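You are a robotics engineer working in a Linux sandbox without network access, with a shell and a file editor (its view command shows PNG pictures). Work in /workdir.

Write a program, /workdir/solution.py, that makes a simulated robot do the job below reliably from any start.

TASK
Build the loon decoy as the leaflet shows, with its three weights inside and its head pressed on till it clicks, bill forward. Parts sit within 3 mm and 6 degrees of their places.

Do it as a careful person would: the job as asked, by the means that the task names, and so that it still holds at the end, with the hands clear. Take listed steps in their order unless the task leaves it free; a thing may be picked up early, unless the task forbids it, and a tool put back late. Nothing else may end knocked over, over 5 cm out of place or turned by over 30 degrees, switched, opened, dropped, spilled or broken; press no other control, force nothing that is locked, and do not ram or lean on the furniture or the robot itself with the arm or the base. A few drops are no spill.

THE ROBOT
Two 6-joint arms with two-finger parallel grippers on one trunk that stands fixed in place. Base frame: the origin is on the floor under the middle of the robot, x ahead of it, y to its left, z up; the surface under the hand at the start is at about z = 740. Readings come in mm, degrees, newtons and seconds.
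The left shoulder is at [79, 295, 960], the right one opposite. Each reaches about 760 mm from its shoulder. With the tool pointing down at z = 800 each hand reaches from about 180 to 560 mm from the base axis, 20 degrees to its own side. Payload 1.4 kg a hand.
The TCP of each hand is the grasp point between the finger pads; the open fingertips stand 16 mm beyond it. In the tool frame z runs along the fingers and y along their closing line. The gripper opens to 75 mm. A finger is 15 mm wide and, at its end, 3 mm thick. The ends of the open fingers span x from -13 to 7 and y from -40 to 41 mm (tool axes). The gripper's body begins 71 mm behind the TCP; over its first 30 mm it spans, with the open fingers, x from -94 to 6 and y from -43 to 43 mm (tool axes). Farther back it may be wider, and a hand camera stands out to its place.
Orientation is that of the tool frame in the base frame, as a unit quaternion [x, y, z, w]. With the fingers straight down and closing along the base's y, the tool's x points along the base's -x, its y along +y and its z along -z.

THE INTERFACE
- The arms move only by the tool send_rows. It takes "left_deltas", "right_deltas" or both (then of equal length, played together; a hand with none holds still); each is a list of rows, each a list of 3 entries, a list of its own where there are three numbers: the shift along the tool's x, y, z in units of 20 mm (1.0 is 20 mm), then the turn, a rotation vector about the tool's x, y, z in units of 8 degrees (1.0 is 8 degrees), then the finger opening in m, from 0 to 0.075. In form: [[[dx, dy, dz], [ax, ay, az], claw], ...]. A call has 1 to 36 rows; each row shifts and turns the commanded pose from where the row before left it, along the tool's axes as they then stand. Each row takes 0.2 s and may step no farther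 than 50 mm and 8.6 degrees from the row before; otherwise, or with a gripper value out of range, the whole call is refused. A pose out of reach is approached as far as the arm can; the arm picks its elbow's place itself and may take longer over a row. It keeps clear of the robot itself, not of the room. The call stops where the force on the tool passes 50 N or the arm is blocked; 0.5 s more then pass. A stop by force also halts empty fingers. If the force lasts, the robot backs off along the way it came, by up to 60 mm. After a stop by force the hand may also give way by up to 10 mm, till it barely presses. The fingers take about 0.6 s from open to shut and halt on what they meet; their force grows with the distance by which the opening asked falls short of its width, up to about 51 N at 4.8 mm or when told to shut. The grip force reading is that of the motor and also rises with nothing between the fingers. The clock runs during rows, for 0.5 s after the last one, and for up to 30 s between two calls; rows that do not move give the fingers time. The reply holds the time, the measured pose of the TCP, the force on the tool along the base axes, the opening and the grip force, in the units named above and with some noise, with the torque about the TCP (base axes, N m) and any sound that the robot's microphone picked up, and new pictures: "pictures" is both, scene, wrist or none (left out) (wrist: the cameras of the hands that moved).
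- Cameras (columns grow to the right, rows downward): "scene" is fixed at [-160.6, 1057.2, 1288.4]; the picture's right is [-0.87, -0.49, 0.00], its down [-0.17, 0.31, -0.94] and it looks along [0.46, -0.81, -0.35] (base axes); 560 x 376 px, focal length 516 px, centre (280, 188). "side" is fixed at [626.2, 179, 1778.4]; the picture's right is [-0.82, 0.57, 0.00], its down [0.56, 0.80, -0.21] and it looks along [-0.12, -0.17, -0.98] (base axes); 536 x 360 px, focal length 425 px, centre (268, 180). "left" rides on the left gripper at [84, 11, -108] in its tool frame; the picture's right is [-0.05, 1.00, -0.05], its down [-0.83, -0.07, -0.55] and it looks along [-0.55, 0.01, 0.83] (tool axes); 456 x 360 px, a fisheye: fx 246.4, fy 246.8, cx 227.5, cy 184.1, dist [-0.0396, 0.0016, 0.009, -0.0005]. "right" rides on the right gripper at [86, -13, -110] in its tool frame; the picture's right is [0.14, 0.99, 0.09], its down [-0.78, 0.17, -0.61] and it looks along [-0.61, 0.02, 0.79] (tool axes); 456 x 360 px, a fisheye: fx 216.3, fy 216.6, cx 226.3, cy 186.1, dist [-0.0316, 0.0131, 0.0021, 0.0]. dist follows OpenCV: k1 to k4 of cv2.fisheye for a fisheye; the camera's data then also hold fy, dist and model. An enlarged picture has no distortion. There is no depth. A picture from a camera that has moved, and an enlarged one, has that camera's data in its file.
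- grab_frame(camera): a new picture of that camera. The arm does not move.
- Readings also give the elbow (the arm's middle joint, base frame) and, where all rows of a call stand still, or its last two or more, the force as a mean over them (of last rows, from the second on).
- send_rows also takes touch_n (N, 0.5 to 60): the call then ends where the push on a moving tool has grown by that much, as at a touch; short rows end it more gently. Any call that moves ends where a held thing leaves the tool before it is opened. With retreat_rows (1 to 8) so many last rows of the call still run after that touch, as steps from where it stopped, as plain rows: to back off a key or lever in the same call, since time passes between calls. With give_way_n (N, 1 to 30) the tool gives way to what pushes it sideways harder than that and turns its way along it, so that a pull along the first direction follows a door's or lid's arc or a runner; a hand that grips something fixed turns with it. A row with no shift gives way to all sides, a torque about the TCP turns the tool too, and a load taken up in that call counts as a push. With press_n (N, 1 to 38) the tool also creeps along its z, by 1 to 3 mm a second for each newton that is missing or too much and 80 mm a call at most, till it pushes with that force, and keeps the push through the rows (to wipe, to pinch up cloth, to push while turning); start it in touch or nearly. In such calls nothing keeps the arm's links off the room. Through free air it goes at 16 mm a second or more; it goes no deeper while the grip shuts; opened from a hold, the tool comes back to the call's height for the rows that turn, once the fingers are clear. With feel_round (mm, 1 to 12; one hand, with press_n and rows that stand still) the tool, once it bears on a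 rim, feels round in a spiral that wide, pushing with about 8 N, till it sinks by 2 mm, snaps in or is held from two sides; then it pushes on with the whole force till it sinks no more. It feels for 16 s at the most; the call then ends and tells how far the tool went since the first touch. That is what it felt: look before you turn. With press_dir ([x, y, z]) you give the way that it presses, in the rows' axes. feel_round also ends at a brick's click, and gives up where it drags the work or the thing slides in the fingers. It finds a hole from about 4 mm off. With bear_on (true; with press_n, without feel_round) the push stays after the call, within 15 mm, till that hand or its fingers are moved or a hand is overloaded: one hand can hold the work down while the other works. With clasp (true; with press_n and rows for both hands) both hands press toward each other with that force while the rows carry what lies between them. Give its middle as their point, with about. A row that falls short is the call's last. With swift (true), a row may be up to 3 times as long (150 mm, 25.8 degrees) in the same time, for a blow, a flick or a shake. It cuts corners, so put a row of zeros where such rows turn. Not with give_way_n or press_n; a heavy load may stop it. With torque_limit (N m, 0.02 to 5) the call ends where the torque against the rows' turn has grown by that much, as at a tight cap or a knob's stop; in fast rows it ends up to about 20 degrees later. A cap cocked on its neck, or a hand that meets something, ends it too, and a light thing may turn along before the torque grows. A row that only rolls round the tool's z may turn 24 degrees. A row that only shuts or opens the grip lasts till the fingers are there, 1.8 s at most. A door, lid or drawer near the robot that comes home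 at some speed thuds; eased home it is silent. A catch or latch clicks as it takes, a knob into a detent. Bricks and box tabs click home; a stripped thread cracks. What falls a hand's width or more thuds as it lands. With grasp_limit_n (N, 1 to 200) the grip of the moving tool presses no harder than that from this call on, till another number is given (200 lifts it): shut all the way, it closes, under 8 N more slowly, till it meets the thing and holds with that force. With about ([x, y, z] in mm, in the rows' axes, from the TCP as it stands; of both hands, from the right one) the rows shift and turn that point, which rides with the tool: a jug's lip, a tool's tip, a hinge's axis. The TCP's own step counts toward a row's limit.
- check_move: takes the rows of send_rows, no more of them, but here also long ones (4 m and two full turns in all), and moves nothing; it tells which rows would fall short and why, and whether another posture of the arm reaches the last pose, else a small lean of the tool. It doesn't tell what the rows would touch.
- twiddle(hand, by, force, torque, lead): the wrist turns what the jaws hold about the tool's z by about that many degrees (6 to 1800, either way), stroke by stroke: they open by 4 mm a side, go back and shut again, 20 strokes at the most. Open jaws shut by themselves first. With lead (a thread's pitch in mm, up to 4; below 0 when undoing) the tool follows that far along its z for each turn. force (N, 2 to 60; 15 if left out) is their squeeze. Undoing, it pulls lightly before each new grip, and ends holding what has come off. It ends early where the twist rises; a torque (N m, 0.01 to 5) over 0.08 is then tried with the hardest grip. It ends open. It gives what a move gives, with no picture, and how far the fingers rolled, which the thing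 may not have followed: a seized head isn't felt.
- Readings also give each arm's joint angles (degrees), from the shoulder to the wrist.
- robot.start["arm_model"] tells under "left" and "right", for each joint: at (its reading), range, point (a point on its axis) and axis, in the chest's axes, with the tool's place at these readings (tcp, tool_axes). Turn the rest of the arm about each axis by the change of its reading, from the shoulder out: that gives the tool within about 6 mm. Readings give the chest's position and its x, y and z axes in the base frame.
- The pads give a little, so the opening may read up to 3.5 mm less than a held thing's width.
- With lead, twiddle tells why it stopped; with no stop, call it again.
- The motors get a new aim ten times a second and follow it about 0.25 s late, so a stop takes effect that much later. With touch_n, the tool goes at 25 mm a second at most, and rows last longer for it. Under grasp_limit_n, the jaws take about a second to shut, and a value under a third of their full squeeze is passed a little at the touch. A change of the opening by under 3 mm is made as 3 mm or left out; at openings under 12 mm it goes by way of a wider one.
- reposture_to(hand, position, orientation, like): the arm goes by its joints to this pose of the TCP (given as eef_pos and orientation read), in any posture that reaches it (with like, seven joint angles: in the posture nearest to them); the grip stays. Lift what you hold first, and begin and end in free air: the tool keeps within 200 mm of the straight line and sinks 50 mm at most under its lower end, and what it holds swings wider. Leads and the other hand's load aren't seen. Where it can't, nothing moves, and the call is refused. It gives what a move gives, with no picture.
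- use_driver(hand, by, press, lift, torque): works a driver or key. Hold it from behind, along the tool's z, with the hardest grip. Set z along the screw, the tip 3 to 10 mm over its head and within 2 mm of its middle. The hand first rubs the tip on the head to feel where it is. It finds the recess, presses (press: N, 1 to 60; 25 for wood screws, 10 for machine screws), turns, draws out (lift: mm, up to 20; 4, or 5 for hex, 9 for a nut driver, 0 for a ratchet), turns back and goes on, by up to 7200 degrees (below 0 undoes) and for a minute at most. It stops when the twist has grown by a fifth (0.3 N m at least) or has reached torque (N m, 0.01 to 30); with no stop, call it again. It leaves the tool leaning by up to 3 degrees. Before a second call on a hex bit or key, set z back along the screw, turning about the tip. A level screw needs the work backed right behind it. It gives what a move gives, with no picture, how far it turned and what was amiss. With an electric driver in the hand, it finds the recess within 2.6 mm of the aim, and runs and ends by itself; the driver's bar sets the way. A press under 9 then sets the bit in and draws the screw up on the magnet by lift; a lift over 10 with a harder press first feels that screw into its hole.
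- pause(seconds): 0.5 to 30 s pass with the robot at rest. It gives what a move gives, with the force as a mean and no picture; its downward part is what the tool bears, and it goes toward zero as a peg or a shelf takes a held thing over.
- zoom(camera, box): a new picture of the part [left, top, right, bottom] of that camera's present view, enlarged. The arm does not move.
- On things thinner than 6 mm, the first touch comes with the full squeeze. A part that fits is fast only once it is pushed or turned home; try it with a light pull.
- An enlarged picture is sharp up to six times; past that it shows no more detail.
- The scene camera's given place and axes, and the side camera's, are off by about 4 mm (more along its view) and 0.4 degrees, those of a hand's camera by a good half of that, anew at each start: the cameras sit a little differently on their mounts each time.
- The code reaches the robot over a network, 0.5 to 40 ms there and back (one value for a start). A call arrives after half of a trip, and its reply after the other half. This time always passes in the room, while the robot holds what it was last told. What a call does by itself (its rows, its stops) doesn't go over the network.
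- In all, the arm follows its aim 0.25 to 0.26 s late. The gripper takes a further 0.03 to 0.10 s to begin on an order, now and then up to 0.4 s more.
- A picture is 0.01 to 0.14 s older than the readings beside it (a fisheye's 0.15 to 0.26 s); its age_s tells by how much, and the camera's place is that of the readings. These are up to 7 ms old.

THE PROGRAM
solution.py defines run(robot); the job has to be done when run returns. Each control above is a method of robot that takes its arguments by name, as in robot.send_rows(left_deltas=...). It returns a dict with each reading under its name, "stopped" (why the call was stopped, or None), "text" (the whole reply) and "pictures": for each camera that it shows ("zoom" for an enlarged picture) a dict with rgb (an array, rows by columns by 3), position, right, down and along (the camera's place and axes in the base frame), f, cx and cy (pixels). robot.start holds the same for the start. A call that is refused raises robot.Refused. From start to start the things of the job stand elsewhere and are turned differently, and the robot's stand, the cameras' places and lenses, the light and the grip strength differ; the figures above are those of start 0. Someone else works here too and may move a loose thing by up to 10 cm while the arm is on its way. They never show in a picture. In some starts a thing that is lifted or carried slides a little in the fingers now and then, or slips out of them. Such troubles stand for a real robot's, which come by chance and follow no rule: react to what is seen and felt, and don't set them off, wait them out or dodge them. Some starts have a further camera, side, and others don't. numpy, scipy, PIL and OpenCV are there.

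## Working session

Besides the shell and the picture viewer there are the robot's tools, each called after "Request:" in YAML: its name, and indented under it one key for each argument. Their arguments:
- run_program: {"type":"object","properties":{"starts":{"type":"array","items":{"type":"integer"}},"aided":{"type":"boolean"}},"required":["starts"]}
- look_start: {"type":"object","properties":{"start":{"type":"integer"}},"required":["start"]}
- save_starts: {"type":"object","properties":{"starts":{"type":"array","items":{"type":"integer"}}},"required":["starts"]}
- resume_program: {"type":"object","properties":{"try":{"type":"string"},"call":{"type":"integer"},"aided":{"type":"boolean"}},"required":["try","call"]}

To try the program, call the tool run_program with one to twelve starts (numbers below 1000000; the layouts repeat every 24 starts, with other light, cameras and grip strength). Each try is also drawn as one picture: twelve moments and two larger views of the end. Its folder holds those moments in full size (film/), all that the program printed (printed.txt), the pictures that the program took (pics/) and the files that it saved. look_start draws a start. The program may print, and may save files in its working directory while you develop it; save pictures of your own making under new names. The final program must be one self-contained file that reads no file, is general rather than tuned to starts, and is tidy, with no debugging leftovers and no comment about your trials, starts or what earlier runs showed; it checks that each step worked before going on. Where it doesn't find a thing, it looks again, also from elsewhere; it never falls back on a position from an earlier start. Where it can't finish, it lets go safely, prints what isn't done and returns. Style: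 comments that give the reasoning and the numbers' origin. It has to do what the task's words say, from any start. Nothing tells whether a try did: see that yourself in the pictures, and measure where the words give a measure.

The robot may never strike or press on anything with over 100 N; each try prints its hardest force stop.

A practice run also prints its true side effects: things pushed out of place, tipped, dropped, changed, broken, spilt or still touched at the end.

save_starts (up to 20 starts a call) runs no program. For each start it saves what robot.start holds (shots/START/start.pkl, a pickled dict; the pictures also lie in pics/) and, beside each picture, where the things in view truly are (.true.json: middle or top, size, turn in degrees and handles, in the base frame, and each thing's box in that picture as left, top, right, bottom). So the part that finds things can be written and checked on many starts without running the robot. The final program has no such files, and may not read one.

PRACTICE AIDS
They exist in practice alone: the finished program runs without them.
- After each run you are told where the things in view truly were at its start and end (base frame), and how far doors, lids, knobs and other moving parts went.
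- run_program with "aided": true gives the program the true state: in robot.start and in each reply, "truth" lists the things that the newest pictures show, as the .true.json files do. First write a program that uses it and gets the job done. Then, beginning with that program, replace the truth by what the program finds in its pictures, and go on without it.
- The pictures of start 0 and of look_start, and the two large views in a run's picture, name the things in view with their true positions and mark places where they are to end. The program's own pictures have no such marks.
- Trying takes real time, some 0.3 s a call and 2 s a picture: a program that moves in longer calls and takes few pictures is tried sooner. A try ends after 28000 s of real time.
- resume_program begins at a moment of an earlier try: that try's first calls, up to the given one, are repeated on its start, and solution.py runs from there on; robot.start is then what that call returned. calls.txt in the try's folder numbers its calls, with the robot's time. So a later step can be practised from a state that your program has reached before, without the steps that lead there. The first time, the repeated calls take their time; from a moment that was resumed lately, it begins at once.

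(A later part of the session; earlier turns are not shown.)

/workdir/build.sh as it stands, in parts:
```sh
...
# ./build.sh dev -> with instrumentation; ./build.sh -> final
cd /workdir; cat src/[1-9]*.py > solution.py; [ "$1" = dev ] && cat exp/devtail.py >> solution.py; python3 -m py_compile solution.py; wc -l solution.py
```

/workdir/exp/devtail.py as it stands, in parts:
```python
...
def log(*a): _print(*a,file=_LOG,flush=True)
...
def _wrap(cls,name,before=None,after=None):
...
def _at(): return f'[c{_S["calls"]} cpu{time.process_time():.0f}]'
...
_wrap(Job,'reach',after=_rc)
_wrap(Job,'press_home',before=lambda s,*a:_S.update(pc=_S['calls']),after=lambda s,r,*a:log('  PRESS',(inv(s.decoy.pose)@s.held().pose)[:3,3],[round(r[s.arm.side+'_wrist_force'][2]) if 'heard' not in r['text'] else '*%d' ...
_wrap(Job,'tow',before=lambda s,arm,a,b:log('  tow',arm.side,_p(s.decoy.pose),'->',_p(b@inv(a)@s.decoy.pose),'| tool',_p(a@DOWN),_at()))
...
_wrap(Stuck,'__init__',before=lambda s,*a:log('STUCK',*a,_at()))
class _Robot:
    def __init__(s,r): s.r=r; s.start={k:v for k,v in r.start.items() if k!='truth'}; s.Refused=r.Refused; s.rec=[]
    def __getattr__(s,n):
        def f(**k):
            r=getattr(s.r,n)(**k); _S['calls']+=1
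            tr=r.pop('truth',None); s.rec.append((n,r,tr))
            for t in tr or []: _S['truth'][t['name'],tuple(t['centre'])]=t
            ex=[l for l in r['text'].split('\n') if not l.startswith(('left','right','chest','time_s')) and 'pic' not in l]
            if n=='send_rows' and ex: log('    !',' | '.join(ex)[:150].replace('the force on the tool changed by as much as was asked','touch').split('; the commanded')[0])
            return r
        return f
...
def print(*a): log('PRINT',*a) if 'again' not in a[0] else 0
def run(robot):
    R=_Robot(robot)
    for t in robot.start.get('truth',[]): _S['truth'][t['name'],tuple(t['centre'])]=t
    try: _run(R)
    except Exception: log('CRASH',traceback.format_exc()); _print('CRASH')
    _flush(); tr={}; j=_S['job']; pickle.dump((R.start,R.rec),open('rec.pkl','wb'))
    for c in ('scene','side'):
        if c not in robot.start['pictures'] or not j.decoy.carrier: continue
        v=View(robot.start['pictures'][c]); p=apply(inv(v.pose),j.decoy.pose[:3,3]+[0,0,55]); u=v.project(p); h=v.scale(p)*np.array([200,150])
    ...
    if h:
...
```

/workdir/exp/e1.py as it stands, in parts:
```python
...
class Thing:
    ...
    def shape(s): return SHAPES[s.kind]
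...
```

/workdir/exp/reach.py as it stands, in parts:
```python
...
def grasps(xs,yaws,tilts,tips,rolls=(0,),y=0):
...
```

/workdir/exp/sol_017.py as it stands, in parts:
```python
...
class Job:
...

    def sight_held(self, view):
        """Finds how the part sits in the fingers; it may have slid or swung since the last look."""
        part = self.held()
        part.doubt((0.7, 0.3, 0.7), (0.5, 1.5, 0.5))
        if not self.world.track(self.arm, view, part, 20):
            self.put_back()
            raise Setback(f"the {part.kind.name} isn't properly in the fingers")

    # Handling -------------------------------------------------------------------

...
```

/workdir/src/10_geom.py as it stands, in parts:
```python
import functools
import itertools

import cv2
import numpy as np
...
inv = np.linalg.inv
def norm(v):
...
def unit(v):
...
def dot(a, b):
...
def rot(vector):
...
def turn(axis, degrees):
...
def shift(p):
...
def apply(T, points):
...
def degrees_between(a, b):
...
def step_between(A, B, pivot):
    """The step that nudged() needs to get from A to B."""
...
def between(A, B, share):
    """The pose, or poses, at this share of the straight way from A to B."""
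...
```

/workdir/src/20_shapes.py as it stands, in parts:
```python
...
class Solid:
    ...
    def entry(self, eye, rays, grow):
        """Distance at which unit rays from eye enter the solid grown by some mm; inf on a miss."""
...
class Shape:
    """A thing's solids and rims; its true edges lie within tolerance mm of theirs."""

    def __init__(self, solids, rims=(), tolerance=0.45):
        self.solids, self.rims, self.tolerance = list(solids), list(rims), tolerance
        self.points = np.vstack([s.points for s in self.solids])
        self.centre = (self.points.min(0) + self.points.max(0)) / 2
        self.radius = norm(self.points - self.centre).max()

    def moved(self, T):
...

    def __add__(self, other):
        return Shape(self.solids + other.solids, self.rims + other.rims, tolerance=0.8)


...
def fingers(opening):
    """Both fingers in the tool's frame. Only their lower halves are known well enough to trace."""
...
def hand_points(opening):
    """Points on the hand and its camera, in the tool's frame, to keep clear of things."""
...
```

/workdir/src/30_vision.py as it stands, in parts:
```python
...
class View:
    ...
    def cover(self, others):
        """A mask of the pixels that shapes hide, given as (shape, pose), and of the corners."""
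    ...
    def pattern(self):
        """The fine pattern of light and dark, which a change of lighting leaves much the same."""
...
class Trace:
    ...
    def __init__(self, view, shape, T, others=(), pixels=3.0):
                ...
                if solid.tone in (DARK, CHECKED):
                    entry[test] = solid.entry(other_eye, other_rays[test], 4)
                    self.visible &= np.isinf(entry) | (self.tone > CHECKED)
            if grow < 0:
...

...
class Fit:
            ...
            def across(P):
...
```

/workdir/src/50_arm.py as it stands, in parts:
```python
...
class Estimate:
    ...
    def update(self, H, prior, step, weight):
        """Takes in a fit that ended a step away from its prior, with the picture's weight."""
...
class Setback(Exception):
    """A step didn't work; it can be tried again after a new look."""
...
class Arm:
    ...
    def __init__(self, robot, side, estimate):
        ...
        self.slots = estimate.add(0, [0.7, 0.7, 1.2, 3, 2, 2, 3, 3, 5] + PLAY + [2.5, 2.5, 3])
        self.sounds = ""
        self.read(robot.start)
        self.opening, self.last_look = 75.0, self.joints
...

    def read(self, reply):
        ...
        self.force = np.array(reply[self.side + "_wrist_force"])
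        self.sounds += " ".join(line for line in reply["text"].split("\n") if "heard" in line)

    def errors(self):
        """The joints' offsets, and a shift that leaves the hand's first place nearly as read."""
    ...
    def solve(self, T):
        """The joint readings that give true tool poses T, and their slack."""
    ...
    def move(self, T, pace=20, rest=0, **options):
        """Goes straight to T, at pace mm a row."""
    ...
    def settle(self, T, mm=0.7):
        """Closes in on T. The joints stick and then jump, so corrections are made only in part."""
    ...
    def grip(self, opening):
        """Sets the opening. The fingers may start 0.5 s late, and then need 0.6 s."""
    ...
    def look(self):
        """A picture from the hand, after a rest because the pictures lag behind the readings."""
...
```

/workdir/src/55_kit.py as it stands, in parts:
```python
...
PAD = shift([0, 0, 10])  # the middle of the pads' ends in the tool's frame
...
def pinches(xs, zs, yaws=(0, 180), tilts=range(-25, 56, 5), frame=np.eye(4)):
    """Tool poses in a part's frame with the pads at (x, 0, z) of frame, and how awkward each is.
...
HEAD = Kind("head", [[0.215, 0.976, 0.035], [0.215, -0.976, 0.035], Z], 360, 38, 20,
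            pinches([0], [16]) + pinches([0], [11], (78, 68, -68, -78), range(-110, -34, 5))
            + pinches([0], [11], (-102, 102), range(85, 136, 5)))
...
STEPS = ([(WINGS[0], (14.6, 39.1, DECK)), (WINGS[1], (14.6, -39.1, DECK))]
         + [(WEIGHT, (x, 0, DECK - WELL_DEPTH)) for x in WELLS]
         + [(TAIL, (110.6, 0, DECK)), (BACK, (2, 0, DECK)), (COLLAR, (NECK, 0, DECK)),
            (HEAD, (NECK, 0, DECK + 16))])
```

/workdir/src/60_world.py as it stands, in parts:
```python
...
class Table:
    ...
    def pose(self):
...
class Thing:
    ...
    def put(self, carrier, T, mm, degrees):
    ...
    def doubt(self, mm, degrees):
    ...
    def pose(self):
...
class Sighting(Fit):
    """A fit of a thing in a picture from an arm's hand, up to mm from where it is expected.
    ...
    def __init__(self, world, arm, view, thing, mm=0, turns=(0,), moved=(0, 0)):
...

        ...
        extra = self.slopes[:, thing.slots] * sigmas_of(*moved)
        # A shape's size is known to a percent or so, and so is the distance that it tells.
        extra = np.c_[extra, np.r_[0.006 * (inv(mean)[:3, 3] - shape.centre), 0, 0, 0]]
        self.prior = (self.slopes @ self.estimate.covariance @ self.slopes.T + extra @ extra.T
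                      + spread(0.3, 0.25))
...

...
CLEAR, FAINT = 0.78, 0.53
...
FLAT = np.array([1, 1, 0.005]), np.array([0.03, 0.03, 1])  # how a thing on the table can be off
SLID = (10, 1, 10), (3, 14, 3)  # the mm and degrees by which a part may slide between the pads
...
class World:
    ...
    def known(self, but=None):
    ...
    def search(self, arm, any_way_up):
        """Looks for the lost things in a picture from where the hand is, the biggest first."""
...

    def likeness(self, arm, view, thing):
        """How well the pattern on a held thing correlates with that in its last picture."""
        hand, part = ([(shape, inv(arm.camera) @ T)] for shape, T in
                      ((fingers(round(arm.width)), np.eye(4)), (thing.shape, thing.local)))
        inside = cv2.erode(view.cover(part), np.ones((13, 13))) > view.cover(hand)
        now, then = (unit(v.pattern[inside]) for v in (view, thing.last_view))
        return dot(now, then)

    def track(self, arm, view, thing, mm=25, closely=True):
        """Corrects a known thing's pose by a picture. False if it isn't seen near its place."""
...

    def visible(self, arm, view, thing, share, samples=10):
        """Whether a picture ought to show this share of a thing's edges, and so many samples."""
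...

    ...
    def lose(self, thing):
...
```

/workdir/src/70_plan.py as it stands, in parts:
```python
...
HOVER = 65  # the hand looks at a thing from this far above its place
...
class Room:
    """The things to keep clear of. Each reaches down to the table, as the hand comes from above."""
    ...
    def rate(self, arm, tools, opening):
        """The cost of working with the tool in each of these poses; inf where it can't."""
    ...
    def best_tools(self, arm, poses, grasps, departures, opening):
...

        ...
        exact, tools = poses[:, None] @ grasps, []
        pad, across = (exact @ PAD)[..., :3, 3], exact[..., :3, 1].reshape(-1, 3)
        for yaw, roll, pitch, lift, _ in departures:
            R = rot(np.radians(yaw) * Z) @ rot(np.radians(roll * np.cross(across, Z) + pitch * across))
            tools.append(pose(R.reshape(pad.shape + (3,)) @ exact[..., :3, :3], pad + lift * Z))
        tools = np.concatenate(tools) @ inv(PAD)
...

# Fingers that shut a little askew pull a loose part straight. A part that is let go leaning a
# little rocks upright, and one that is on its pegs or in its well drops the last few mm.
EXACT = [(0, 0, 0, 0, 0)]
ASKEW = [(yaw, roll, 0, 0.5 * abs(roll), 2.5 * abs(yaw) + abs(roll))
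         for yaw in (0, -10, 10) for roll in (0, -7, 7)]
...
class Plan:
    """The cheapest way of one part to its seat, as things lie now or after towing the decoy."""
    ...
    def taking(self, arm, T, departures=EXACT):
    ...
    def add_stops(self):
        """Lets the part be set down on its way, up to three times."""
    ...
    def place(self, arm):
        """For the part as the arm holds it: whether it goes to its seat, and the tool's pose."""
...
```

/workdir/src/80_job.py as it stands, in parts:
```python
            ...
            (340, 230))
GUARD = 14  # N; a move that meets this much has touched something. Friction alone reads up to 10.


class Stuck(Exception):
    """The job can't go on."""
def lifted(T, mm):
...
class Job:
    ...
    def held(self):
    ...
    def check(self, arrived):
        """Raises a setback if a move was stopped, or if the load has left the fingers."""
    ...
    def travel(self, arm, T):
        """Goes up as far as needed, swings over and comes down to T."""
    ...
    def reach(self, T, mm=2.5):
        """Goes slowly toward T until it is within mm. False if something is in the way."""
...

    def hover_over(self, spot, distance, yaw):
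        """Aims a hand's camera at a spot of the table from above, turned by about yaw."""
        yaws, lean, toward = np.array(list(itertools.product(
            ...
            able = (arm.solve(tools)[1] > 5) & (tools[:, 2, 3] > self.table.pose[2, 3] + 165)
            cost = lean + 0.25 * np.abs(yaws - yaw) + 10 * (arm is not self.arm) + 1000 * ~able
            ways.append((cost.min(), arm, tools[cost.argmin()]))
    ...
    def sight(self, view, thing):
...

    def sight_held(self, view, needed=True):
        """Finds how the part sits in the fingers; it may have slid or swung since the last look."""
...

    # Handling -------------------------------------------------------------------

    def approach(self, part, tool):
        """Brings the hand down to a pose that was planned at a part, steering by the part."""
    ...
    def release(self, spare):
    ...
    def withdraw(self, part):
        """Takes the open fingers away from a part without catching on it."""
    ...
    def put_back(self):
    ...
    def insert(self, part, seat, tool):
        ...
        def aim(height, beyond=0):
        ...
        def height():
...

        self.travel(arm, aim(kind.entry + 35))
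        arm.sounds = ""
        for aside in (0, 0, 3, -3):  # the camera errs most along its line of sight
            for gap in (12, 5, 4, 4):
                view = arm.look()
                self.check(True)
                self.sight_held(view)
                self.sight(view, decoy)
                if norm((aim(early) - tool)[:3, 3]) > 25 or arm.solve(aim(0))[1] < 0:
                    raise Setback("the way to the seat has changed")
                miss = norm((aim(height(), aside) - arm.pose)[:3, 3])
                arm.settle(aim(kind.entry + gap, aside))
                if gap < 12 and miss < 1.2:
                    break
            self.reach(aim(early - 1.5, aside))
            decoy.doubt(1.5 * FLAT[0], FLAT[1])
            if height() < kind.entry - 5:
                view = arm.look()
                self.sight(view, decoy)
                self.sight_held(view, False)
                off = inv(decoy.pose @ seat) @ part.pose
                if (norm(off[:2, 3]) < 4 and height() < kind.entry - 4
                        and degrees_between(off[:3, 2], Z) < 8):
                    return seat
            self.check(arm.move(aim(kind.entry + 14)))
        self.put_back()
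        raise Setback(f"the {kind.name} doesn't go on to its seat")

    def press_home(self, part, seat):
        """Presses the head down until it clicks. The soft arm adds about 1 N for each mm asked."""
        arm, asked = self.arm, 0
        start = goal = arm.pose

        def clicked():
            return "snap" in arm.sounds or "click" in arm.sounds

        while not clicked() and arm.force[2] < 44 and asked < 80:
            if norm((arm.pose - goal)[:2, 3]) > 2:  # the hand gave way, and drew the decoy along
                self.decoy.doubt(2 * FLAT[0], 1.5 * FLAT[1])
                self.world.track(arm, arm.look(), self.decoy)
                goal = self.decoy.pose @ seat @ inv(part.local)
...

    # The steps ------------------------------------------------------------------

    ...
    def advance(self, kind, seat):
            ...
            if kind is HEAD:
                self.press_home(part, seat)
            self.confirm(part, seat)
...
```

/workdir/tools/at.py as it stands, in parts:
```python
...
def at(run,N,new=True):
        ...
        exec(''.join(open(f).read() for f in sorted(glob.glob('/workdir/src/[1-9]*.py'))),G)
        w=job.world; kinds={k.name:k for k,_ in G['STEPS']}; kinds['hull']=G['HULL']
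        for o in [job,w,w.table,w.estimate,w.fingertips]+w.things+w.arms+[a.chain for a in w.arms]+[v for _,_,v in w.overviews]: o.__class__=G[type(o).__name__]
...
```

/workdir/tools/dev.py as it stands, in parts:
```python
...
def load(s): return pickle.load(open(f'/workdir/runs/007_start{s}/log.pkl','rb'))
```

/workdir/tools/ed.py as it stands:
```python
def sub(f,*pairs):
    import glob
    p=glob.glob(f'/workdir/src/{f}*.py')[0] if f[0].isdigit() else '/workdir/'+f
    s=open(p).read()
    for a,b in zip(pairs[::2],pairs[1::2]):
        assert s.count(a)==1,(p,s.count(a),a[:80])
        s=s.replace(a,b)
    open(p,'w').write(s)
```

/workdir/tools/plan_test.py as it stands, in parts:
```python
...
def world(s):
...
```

View /workdir/v/a.jpg

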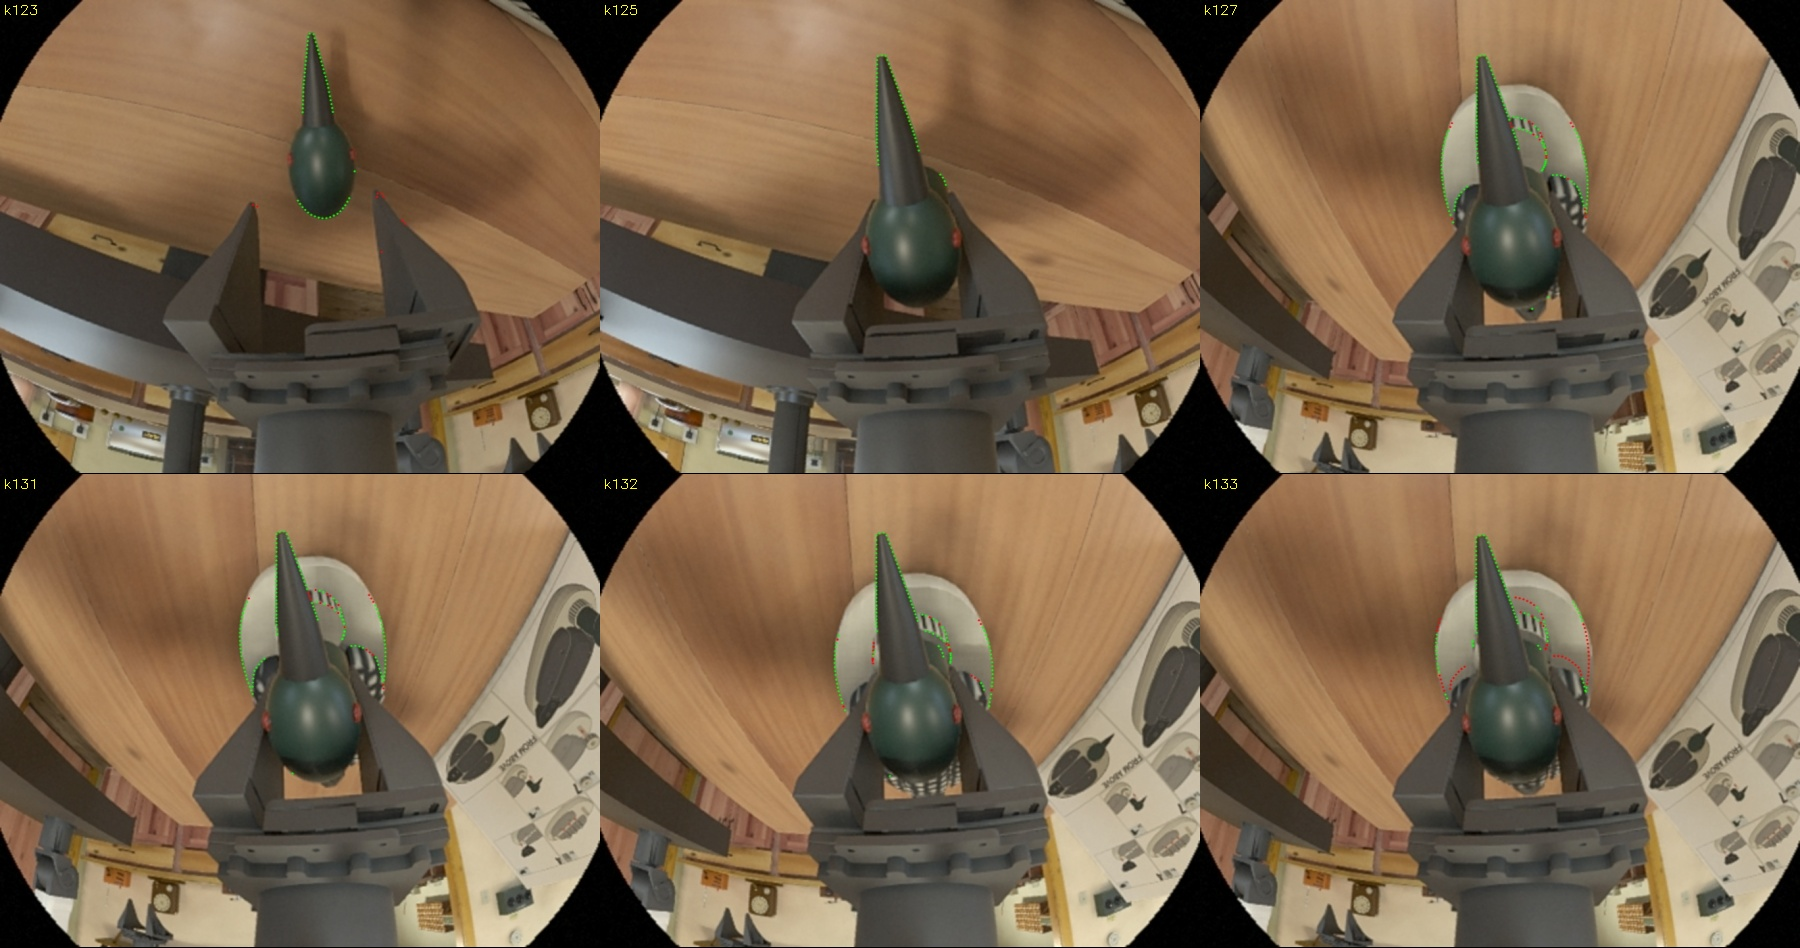

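```bash
cd /workdir && sed -n '1,/sit in its place/p' runs/024_start21/log.txt | tac | sed '/  insert/q' | tac | grep -vE "mm(15|20|25|10) " | cut -c1-135 | tail -26; sed -n '/slipped/,$p' runs/024_start5/log.txt | grep -vE "^      k" | cut -c1-190 | head -24
```

```text
      k104 weight mm0 sup 0.93 sh 0.56 sur 3.7 [-2.9 -0.4  4.1] [0.3 2.  0.1]
      k105 hull mm0 sup 0.75 sh 0.66 sur 1.3 [ 0.1 -0.1  1.4] [ 0.1 -0.  -0.1]
      k105 hull mm25L sup 0.76 sh 0.66 sur 1.0 [ 0.  -0.   1.4] [ 0.1 -0.  -0.1]
      k105 weight mm0 sup 0.66 sh 0.75 sur 0.8 [ 0.6 -0.   2.1] [-0.   0.9  0.1]
      k105 weight mm10L sup 0.68 sh 0.75 sur 0.5 [ 1.1 -0.1  1.5] [-0.1  0.   0.9]
      k106 weight mm0 sup 0.69 sh 0.76 sur 1.9 [-0.9 -0.   5.1] [ 2.3 -1.1 -0.3]
      k106 weight mm15L sup 0.70 sh 0.78 sur 1.8 [-0.3 -0.2  4.3] [ 1.  -2.6  8.5]
      k107 hull mm0 sup 0.85 sh 0.87 sur 0.9 [-1. -1. -1.] [-0.1  0.   0.1]
      k107 weight mm0 sup 0.62 sh 1.00 sur 0.2 [-0.2 -0.1  0. ] [ 0.1  0.2 -0.1]
      k107 weight mm10L sup 0.65 sh 1.00 sur 0.3 [-0.3 -0.3  0.2] [-0.2  0.8 -2.1]
      k108 weight mm0 sup 0.76 sh 1.00 sur 2.5 [ 1.  -0.2  8.3] [ 0.  -0.2 -0.2]
      k108 weight mm15L sup 0.77 sh 1.00 sur 2.3 [ 1.  -0.2  8.2] [-0.  -0.6  2.5]
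      k109 hull mm0 sup 0.74 sh 0.87 sur 0.8 [-0.2 -1.1  0. ] [-0.2  0.   0.3]
      k109 hull mm25L sup 0.74 sh 0.87 sur 0.2 [-0.3 -1.1  0. ] [-0.1 -0.   0.3]
      k110 hull mm0 sup 0.83 sh 0.87 sur 1.2 [-0.3 -0.8  0.5] [-0.5 -0.2  0.3]
      k109 weight mm0 sup 0.59 sh 1.00 sur 0.5 [ 0.6 -0.1 -0.4] [-0.3  0.7 -0.3]
      k109 weight mm10L sup 0.62 sh 1.00 sur 0.6 [ 1.2 -0.2 -0.8] [-0.9 -0.9 -5. ]
      k111 weight mm0 sup 0.71 sh 0.96 sur 2.8 [0.6 0.4 8.3] [ 2.5 -0.4 -0.6]
      k111 weight mm15L sup 0.69 sh 0.78 sur 3.1 [1.9 1.  2.7] [ 6.  -6.7 -0.4]
      k112 hull mm0 sup 0.87 sh 0.87 sur 0.5 [ 0.  0. -1.] [ 0.1 -0.1 -0.1]
      k112 weight mm0 sup 0.53 sh 1.00 sur 0.2 [-0.1 -0.   0.2] [ 0.2  0.2 -0. ]
      k112 weight mm10L sup 0.62 sh 1.00 sur 0.4 [ 1.7  1.  -0.6] [ 1.  -0.2 -0.7]
      k113 weight mm0 sup 0.75 sh 1.00 sur 2.4 [ 1.  -0.3  7.4] [-0.9 -0.6  0.1]
      k113 weight mm15L sup 0.75 sh 1.00 sur 2.1 [ 1.1 -0.1  7.4] [ 0.  -1.5 -0.4]
    LOSE weight
  SETBACK the weight doesn't sit in its place [c376 cpu66]
  SETBACK the wing+ slipped out of the fingers [c85 cpu34]
ADVANCE wing+ [c86 cpu34]
  look_over [599.9 100.7 801.8] 340 0 True [c86 cpu34]
    FOUND wing+ [574. 113. 753.] yaw -90 tilt 91
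  shove left [574. 113. 753.] yaw -90 tilt 91 -> [575. 128. 753.] yaw -89 tilt 91 | tool [552.  19. 758.] yaw 60 tilt 18 [ 4.7 26.6  0. ] [c95 cpu54]
    reach True [-0.1  0.1 -0.1] F [-3.2, 1.5, 0.9]
    reach True [ 0.8 -0.5 -1. ] F [5.0, -1.5, -2.6]
    LOSE wing+
ADVANCE wing+ [c109 cpu54]
  look_over [575.4 127.6 752.2] 340 0 True [c109 cpu54]
    FOUND wing+ [578. 115. 752.] yaw -81 tilt 89
  shove left [578. 115. 752.] yaw -81 tilt 89 -> [626. 121. 752.] yaw -34 tilt 89 | tool [539.  87. 758.] yaw -105 tilt 27 [83.  0.  0.] [c117 cpu73]
    reach True [ 0.4 -0.1 -0.4] F [0.3, -0.1, 1.8]
    reach True [ 1.  -0.3  0.8] F [-4.4, 2.6, 0.5]
    LOSE wing+
ADVANCE wing+ [c129 cpu74]
  look_over [625.9 120.7 751.7] 340 0 True [c129 cpu74]
    FOUND wing+ [603. 134. 752.] yaw -27 tilt 89
  shove left [603. 134. 752.] yaw -27 tilt 89 -> [631. 122. 752.] yaw -28 tilt 89 | tool [492. 170. 758.] yaw -120 tilt 0 [ 59.2 -21.5   0. ] [c138 cpu93]
    reach True [ 0.4 -0.2 -0.1] F [0.5, 0.9, 1.2]
    reach True [-0.4 -1.3 -0.9] F [-6.7, 2.0, 0.4]
    LOSE wing+
ADVANCE wing+ [c150 cpu94]
  look_over [630.9 122.2 751.8] 340 0 True [c150 cpu94]
```

```bash
cd /workdir && k=$(sed -n '/slipped/,$p' runs/024_start5/log.txt | grep -o "k[0-9]\+" | head -1 | tr -d k); python3 tools/mont.py v/a.jpg 3 560x442 runs/024_start21/k{106,108,111,113}.jpg runs/024_start5/k0$k.jpg runs/024_start5/k107.jpg
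```

```text
(no output)
```

View /workdir/v/a.jpg

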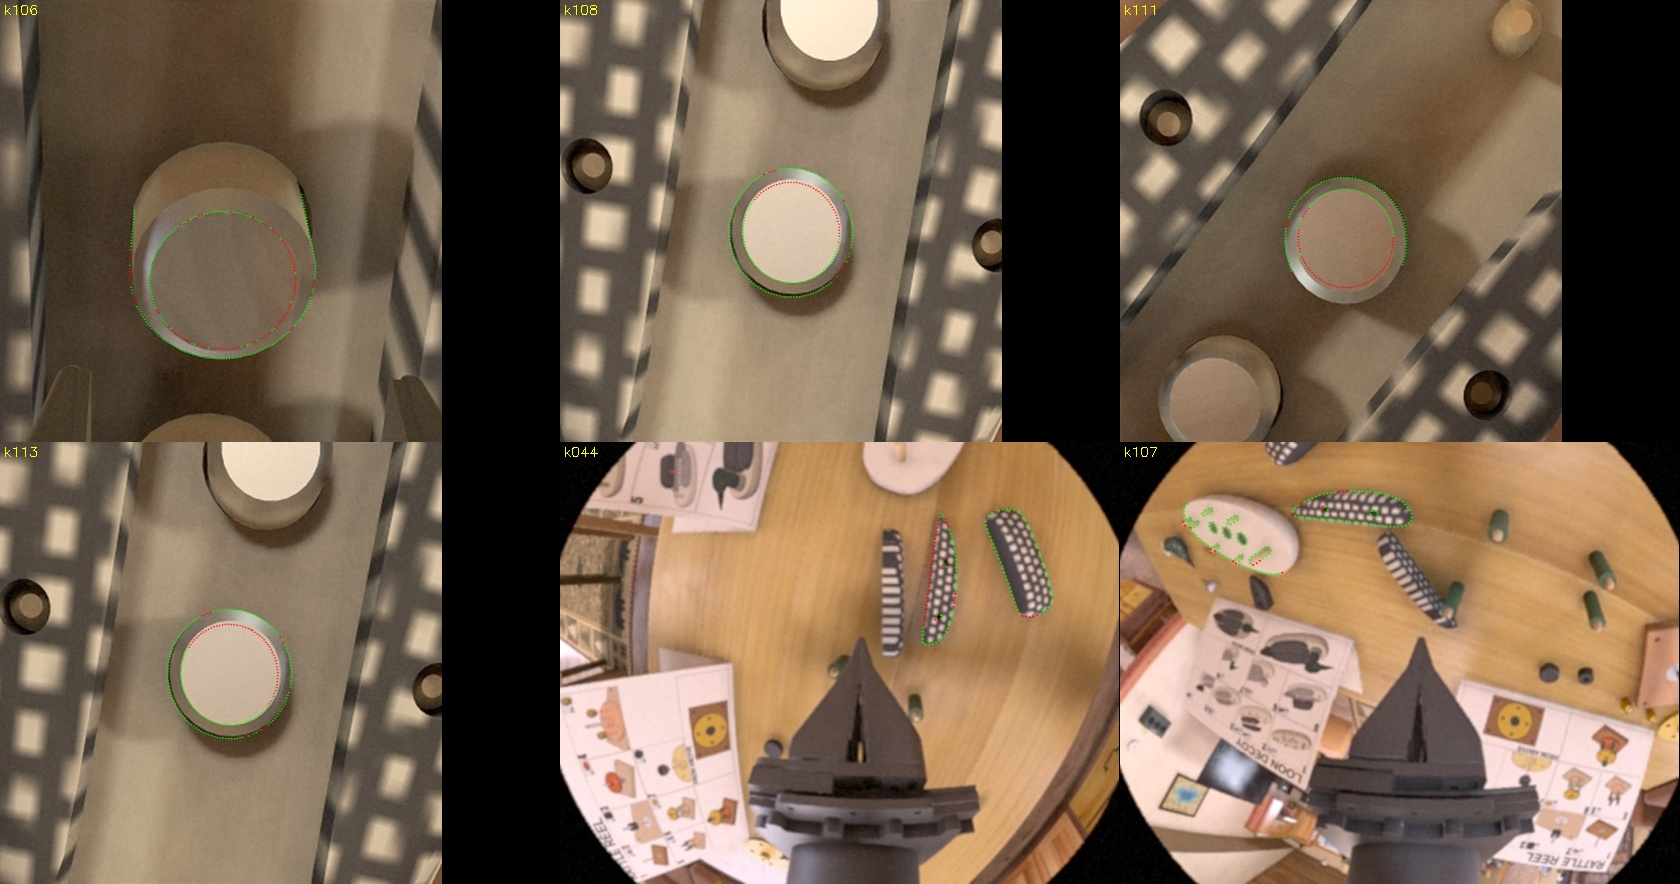

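```bash
cd /workdir && sed -i "s/kinds\['hull'\]=G\['HULL'\]/kinds['hull']=G['HULL']; kinds['dowel']=G['DOWEL']/" tools/at.py && cat > /tmp/t.py <<'E'
exec(open('/workdir/tools/at.py').read())
job,G,rec=at('024_start5',95,False); globals().update({k:v for k,v in G.items() if not k.startswith('__')})
W=job.world; p=W.things[1]; P=Plan(W,p,shift(STEPS[0][1]))
c=np.array([P.taking(a,p.pose,ASKEW)[0] for a in W.arms]); print('take',c.min(1),np.isfinite(c).sum(1))
P.add_stops(); print(len(P.stops),P.from_stop.min())
for g in np.argsort(c[0])[:5]:
    gr=p.kind.grasps[g]; print(g,c[0,g],P.onward[0,g],(gr@PAD)[:3,3],gr[:3,2])
hand=hand_points(46); margin=0.06*np.maximum(norm(hand)-35,0)
for roll in (-33,33):
    T=pose(rot(np.radians(roll)*np.cross(gr[:3,1],Z))@gr[:3,:3],(gr@PAD)[:3,3]+16*Z)@inv(PAD); z=apply(T,hand)[:,2]-margin
    print(roll,np.cross(gr[:3,1],Z),degrees_between(T[:3,2],-Z),z.min(),hand[z.argmin()])
E
OMP_NUM_THREADS=1 python3 /tmp/t.py; cat src/40_chain.py
```

```text
take [9.7 inf] [56  0]
48 66.21101524201816
282 9.698238452876586 inf [-29.4   1.5  12.2] [ 0.4 -0.9 -0. ]
294 12.508880656289163 inf [-29.4   1.5  12.2] [-0. -1. -0.]
281 16.192420672557056 inf [-29.4   1.5  12.2] [ 0.3 -0.9 -0. ]
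315 22.309955654437424 inf [-11.4   1.5  12.2] [ 0.3 -0.9 -0. ]
278 23.310777125413562 inf [-29.4   1.5  12.2] [ 0.1 -1.  -0. ]
-33 [ 0. -0.  0.] 90.0 -28.03434668516474 [-90.  50. -92.]
33 [ 0. -0.  0.] 89.99999999999999 -28.034346685164707 [-90.  50. -92.]
# ---------------------------------------------------------------------------
# An arm's kinematics: a turret, three parallel joints, the wrist's yaw and the roll.
# ---------------------------------------------------------------------------
class Chain:
    def __init__(self, start, side):
        model, real = start["arm_model"][side], [0, 1, 3, 4, 5, 6]  # the third joint is fixed
        chest = pose(np.array(start["chest axes"]).T, start["chest position"])
        self.at, self.range = np.array(model["at"])[real], np.array(model["range"])[real]
        self.point = apply(chest, np.array(model["point"])[real])
        self.axis = unit(np.array(model["axis"])[real] @ chest[:3, :3].T)
        self.home = chest @ pose(np.array(model["tool_axes"]).T, model["tcp"])
        self.home[:3, :3] = rot(rotvec(self.home[:3, :3]))
        self.wrist = self.point[5] + self.axis[5] * dot(self.point[4] - self.point[5], self.axis[5])

    def forward(self, joints):
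        """The tool's pose at these joint angles (degrees)."""
        T = np.eye(4)
        for point, axis, change in zip(self.point, self.axis, np.moveaxis(joints - self.at, -1, 0)):
            R = turn(axis, change)[..., :3, :3]
            T = T @ pose(R, point - R @ point)
        return T @ self.home

    def inverse(self, T):
        """Joint angles for tool poses, and by how many mm the arm could still stretch there."""
        p, a, level = self.point, self.axis, self.axis[1]
        change = T[..., :3, :3] @ self.home[:3, :3].T
        wrist = T[..., :3, 3] + change @ (self.wrist - self.home[:3, 3]) - p[0]
        turret = angle_about(a[0], self.wrist - p[0], wrist)

        # With the turret turned back, the wrist's three angles follow from the tool's axes.
        wrist = p[0] + spin(wrist, a[0], -turret)
        roll_axis, yaw_axis = (spin(change @ a[i], a[0], -turret) for i in (5, 4))
        yaw = np.arcsin(np.clip(dot(level, roll_axis), -1, 1)) - np.arcsin(dot(level, a[5]))
        yaw = yaw * np.sign(dot(level, np.cross(a[4], a[5])))
        pitch = angle_about(level, spin(a[5], a[4], yaw), roll_axis)
        roll = angle_about(a[5], a[4], spin(spin(yaw_axis, level, -pitch), a[4], -yaw))

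        # Upper arm and forearm form a triangle with the line from shoulder to wrist.
        line = wrist + spin(p[3] - self.wrist, level, pitch) - p[1]
        upper, fore = p[2] - p[1], p[3] - p[2]
        bend = angle_about(level, upper, fore)
        cosine = (dot(line, line) - dot(upper, upper) - dot(fore, fore)) / 2 / norm(upper) / norm(fore)
        elbow = np.sign(bend) * np.arccos(np.clip(cosine, -1, 1)) - bend
        shoulder = angle_about(level, upper + spin(fore, level, elbow), line)
        angles = np.stack([turret, shoulder, elbow, pitch - shoulder - elbow, yaw, roll], -1)
        middle = self.range.mean(1)
        joints = (self.at + np.degrees(angles) - middle + 180) % 360 - 180 + middle
        return joints, norm(upper) + norm(fore) - norm(line)

    def slack(self, joints, stretch):
        """How far the arm is from its nearest limit, in degrees of a joint or mm of stretch."""
        room = np.minimum(joints - self.range[:, 0], self.range[:, 1] - joints).min(-1)
        return np.minimum(room, stretch)
```

```bash
cd /workdir && cat > tools/slips.py <<'E'
# where dropped parts came to rest
import pickle,glob,sys,numpy as np
for d in sorted(sum((glob.glob('/workdir/runs/'+a) for a in sys.argv[1:]),[])):
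    try: st,rec=pickle.load(open(d+'/rec.pkl','rb'))
    except: continue
    rec=[(i,r,t) for i,(n,r,t) in enumerate(rec) if n!='zoom']
    for s in ('left','right'):
        g=None
        for j,(i,r,t) in enumerate(rec):
            hold=r[s+'_grasp_force']>12 and r[s+'_grip_width']>15
            if hold and g is None and t: g=(r,min(t,key=lambda x:np.linalg.norm(np.subtract(x['centre'],r[s+'_eef_pos']))))
            if not hold:
                if g and r[s+'_grip_width']<15:
                    x=g[1]; rest=[y['centre'] for _,_,tt in rec[:j-3] for y in tt or [] if y['name']==x['name']]
                    L=[y for _,_,tt in rec[j+3:j+40] for y in tt or [] if y['name']==x['name'] and min(np.linalg.norm(np.subtract(y['centre'],c)) for c in rest)>2]
                    y=L[min(3,len(L)-1)] if L else None
                    print(d[-11:],i+1,x['name'].split()[-1],y and (np.subtract(y['centre'],x['centre']),'tilt',y['tilt']))
                g=None
E
python3 tools/slips.py '01*' '02*'; du -sh runs; df -h /workdir | tail -1
```

```text
/015_start8 99 wing (array([44., 24.,  4.]), 'tilt', 90)
/017_start2 120 wing (array([15., -2.,  0.]), 'tilt', 0)
/017_start2 135 wing (array([ 116., -280.,  101.]), 'tilt', 0)
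/017_start2 487 head (array([ 2., -7.,  0.]), 'tilt', 88)
/020_start3 55 wing (array([-18., -61.,   0.]), 'tilt', 168)
/022_start3 130 weight (array([75., 53., -3.]), 'tilt', 90)
/022_start3 230 weight (array([-50.,  56.,   0.]), 'tilt', 90)
/022_start5 159 weight (array([-12.,  47.,  -3.]), 'tilt', 90)
/022_start5 598 head (array([ 21.,  40., -22.]), 'tilt', 88)
/022_start7 244 weight (array([-34.,   5.,  -2.]), 'tilt', 90)
024_start21 92 wing (array([ 1., -1., 97.]), 'tilt', 0)
024_start21 193 weight (array([ 13., -94.,  -3.]), 'tilt', 90)
/024_start5 85 wing (array([-36.,  13.,   5.]), 'tilt', 90)
5.9G	runs
/dev/vda        252G  7.5G   74G  10% /
```

```bash
cd /workdir && rm -rf runs/00[1-6]_* runs/00[89]_* runs/01[0-4]_* && python3 - <<'E'
exec(open('tools/ed.py').read())
sub('20','''    """A thing's solids and rims; its true edges lie within tolerance mm of theirs."""

    def __init__(self, solids, rims=(), tolerance=0.45):
        self.solids, self.rims, self.tolerance = list(solids), list(rims), tolerance
''','''    """A thing's solids and rims; its true edges lie within tolerance mm of theirs.

    An assembly of parts has gaps up to some mm wide that are too dark to show an edge.
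    """

    def __init__(self, solids, rims=(), tolerance=0.45, gaps=0):
        self.solids, self.rims, self.tolerance, self.gaps = list(solids), list(rims), tolerance, gaps
''','other.rims, tolerance=0.8)','other.rims, tolerance=0.8, gaps=4)')
sub('30','''                    entry[test] = solid.entry(other_eye, other_rays[test], 4)
''','''                    if shape.gaps:
                        entry[test] = solid.entry(other_eye, other_rays[test], shape.gaps)
''')
sub('60','''        # A shape's size is known to a percent or so, and so is the distance that it tells.
        extra = np.c_[extra, np.r_[0.006 * (inv(mean)[:3, 3] - shape.centre), 0, 0, 0]]
''','''        # A shape's size is known to a percent or two, and so is the distance that it tells.
        farther = max(0.006, 0.3 / shape.radius) * (inv(mean)[:3, 3] - shape.centre)
        extra = np.c_[extra, np.r_[farther, 0, 0, 0]]
''',
'''    def likeness(self, arm, view, thing):
        """How well the pattern on a held thing correlates with that in its last picture."""
        hand, part = ([(shape, inv(arm.camera) @ T)] for shape, T in
                      ((fingers(round(arm.width)), np.eye(4)), (thing.shape, thing.local)))
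        inside = cv2.erode(view.cover(part), np.ones((13, 13))) > view.cover(hand)
        now, then = (unit(v.pattern[inside]) for v in (view, thing.last_view))
        return dot(now, then)

''','',
'''    def visible(self''','''    def track_held(self, arm, view, thing):
        """As track. A held thing's pose is fitted anew only if the picture shows a change."""
        if thing.last_view and thing.kind.checked:
            eye = inv(arm.camera)
            inside = cv2.erode(view.cover([(thing.shape, eye @ thing.local)]), np.ones((13, 13)))
            inside = inside > view.cover([(fingers(round(arm.width)), eye)])
            likeness = dot(*(unit(v.pattern[inside]) for v in (view, thing.last_view)))
            if likeness > 0.7:
                return True
            if likeness < 0.45:
                thing.doubt(*SLID)
        elif thing.last_view:
            seen = Sighting(self, arm, view, thing)
            if seen.support > CLEAR - 0.1 and seen.surprise < 3:
                return True
        thing.doubt((1, 0.3, 1), (0.5, 2, 0.5))
        thing.last_view = view
        return self.track(arm, view, thing, 20)

    def visible(self''')
sub('70','''        pad, across = (exact @ PAD)[..., :3, 3], exact[..., :3, 1].reshape(-1, 3)
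''','''        pad, across = (exact @ PAD)[..., :3, 3], exact[..., :3, 1]
        along = np.where(np.abs(across[..., 2:]) > 0.9, poses[:, None, :3, 0], np.cross(across, Z))
''','''            R = rot(np.radians(yaw) * Z) @ rot(np.radians(roll * np.cross(across, Z) + pitch * across))
''','''            R = rot(np.radians(yaw) * Z) @ rot(np.radians(roll * along + pitch * across).reshape(-1, 3))
''',
'''# little rocks upright, and one that is on its pegs or in its well drops the last few mm.
''','''# little rocks upright; one that is held by its top and bottom is let go on an edge, so that it
# tips over. A part that is on its pegs or in its well drops the last few mm.
''')
s=open('src/80_job.py').read()
a=s.index('    def sight_held('); b=s.index('    # Handling ---')
s=s[:a]+'''    def sight_held(self, view):
        """Finds how the part sits in the fingers; it may have slid or swung since the last look."""
        arm, part = self.arm, self.held()
        self.check(True)
        if not self.world.track_held(arm, view, part) and self.world.visible(arm, view, part, 0.3):
            self.put_back()
            raise Setback(f"the {part.kind.name} isn't properly in the fingers")

'''+s[b:]
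a=s.index('        self.travel(arm, aim(kind.entry + 35))'); b=s.index('    # The steps ---')
s=s[:a]+'''        self.travel(arm, aim(kind.entry + 35))
        arm.sounds = ""
        for beyond in (0, 0, 3, -3):  # the camera errs most along its line of sight
            for gap in (12, 5, 4, 4):
                view = arm.look()
                self.sight_held(view)
                self.sight(view, decoy)
                if norm((aim(early) - tool)[:3, 3]) > 25 or arm.solve(aim(0))[1] < 0:
                    raise Setback("the way to the seat has changed")
                miss = norm((aim(height(), beyond) - arm.pose)[:3, 3])
                arm.settle(aim(kind.entry + gap, beyond))
                if gap < 12 and miss < 1.2:
                    break
            self.reach(aim(early - 1.5, beyond))
            decoy.doubt(1.5 * FLAT[0], FLAT[1])
            if height() < kind.entry - 5:
                view = arm.look()
                self.world.track(arm, view, decoy)
                self.world.track_held(arm, view, part)
                off = inv(decoy.pose @ seat) @ part.pose
                if height() < kind.entry - 4 and degrees_between(off[:3, 2], Z) < 12:
                    return seat
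            lowest = arm.pose
            self.check(arm.move(lifted(lowest, kind.entry + 12 - height()), 6))
            if not self.world.track(arm, arm.look(), decoy):
                self.reach(lowest)  # the decoy has come up too, so the part is on its peg after all
                return seat
        self.put_back()
        raise Setback(f"the {kind.name} doesn't go on to its seat")

    def press(self, newtons):
        """Presses down on the decoy till it clicks. The soft arm adds about 1 N for each mm asked."""
        arm, decoy, start, asked = self.arm, self.decoy, self.arm.pose, 0
        goal, relative = start, inv(decoy.pose) @ start
        while not arm.clicked and arm.force[2] < newtons and asked < 2 * newtons:
            if norm((arm.pose - goal)[:2, 3]) > 2:  # the hand gave way and may have turned the decoy
                decoy.doubt(2 * FLAT[0], 1.5 * FLAT[1])
                self.world.track(arm, arm.look(), decoy)
                goal = pose((decoy.pose @ relative)[:3, :3], arm.pose[:3, 3])
            above = between(arm.pose, lifted(goal, (arm.pose - goal)[2, 3]), 0.6)
            if not arm.move(lifted(above, -4)):
                return  # after a stop, the robot eases off by itself
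            asked += 4
        arm.move(lifted(arm.pose, max(asked - (start - arm.pose)[2, 3], 0)), 5)

    def tamp(self, part):
        """Presses on the top of a part on the decoy with the shut fingers."""
        arm, middle = self.arm, part.pose[:3, 3]
        top = shift([*middle[:2], apply(part.pose, part.shape.points)[:, 2].max()])
        tools = top @ np.array([tool for tool, _ in pinches([0], [14], range(0, 360, 30))])
        cost = Room(self.world, self.world.known()).rate(arm, tools, 0)
        if np.isfinite(cost.min()):
            tool, arm.opening = tools[cost.argmin()], 0.0
            self.approach(self.decoy, tool)
            self.reach(lifted(tool, -12))
            self.press(CLICK if part.kind is HEAD else GUARD)
            self.check(arm.move(lifted(tool, HOVER)))

    def misfit(self, part, seat):
        """How far off its seat a new picture shows a part; 1 is the task's 3 mm or 6 degrees."""
        arm, view = self.arm, self.arm.look()
        part.put(self.decoy, seat, (1, 1, 3), 3)
        if not (self.world.track(arm, view, self.decoy) and self.world.track(arm, view, part, 10)):
            return np.inf
        step = step_between(seat, part.local, part.shape.centre)
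        return max(norm(step[:3]) / 3, np.degrees(norm(step[3:])) / 6)

    def confirm(self, part, seat):
        """Lets go of the part, sees that it sits in its place, and counts it to the decoy."""
        arm, decoy, kind = self.arm, self.decoy, part.kind
        self.release(20 if kind is HEAD else 8)
        part.put(decoy, seat, 0, 0)
        self.withdraw(part)
        for _ in range(2):
            if kind is HEAD and not arm.clicked:
                self.tamp(part)
        least = self.misfit(part, seat)
        for yaw in (0, 80, -80, 40):
            if least > 1:
                if yaw < 0:
                    self.tamp(part)
                self.hover_over(part.pose[:3, 3], 300, yaw, 27)
                least = min(least, self.misfit(part, seat))
        if least > 3:
            self.world.lose(part)
            raise Setback(f"the {kind.name} doesn't sit in its place")
        if kind is HEAD and not arm.clicked:
            raise Stuck("the head doesn't click")
        if least > 1:
            print(f"The {kind.name} may sit a little off its place.")
        decoy.shape += part.shape.moved(seat)
        self.world.things.remove(part)

'''+s[b:]
open('src/80_job.py','w').write(s)
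sub('80','self.press_home(part, seat)','self.press(CLICK)',
'''Friction alone reads up to 10.
''','''Friction alone reads up to 10.
CLICK = 44  # N; a push fit needs up to 32, friction adds to that, and the robot stops at 50
''',
'''    def hover_over(self, spot, distance, yaw):
        """Aims a hand's camera at a spot of the table from above, turned by about yaw."""''',
'''    def hover_over(self, spot, distance, yaw, slant=0):
        """Aims a hand's camera down at a spot of the table, with about this yaw and slant."""''',
'''cost = lean + 0.25 * np.abs(yaws - yaw) + 10 * (arm is not self.arm) + 1000 * ~able''',
'''cost = (np.abs(lean - slant) + 0.25 * np.abs(yaws - yaw) + 10 * (arm is not self.arm)
                    + 1000 * ~able)''',
'''        arm.sounds = ""
''','''        arm.clicked = False
''')
sub('50','''        self.sounds = ""
''','''        self.clicked = False
''','''        self.sounds += " ".join(line for line in reply["text"].split("\\n") if "heard" in line)
''','''        self.clicked |= bool(re.search("heard:.*(snap|click)", reply["text"]))
''')
sub('10','import itertools\n','import itertools\nimport re\n')
sub('exp/devtail.py',"_wrap(Job,'press_home',","_wrap(Job,'tamp',before=lambda s,p:log('  tamp',p.kind.name,_at()))\n_wrap(Job,'misfit',after=lambda s,r,*a:log(f'    misfit {r:.2f}'))\n_wrap(Job,'press',","(inv(s.decoy.pose)@s.held().pose)[:3,3],[round","[round",
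"class _Robot:",'''class _Done(BaseException): pass
INJ=globals().get('INJ') or {}
_rng=np.random.default_rng(0)
def _inject(s,r,part,arm,*a):
    n=part.kind.name; left=INJ.get('drop',{})
    if left.get(n,0)>0:
        left[n]-=1; P=arm.pose; axis=unit(part.pose[:3,0]*[1,1,0]) if part.kind.period>20 else P[:3,1]; c=apply(part.pose,part.shape.centre)
        off=np.zeros(3)
        if INJ.get('onto'):
            o=min((t for t in s.world.known(part) if t.shape.radius>60),key=lambda t:norm(t.pose[:3,3]-c))
        for k in range(300):
            if INJ.get('onto'): off=(apply(o.pose,_rng.uniform(-1,1,3)*(o.shape.points.max(0)+[0,10,0]))-c)*[1,1,0]+(30*Z if o is s.decoy else 0*Z)
            ang=_rng.choice([-1,1])*_rng.uniform(*INJ.get('roll',(50,65)))*(1-k/300); T=shift(c+off+Z*_rng.uniform(0,25))@turn(Z,_rng.uniform(-25,25))@turn(axis,ang)@shift(-c)@P
            if arm.solve(between(P,T,np.linspace(0,1,9)))[1].min()>2: break
        else: T=P
        log(f'  INJECT drop {n} roll {ang:.0f}',_at()); arm.move(lifted(P,(T-P)[2,3])); arm.move(T); arm.grip(75); arm.move(shift((T-P)[:3,3]+30*Z)@P); arm.grip(0); s.check(True)
_wrap(Job,'pick',after=_inject)
def _stop(s,k,seat):
    if s.done>=INJ.get('upto',99): raise _Done
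_wrap(Job,'advance',before=_stop)
if 'steps' in INJ: _wrap(Job,'survey',after=lambda s,r:STEPS.__setitem__(slice(None),[STEPS[i] for i in INJ['steps']]))
if 'weak' in INJ:
    _press=Job.press; Job.press=lambda s,n:None if s.held() else _press(s,n)
class _Robot:''',
"    except Exception: log('CRASH'","    except _Done: pass\n    except Exception: log('CRASH'")
E
cat build.sh
```

```text
#!/bin/bash
# ./build.sh dev -> with instrumentation; ./build.sh -> final
cd /workdir; cat src/[1-9]*.py > solution.py; [ "$1" = dev ] && cat exp/devtail.py >> solution.py; python3 -m py_compile solution.py; wc -l solution.py
```

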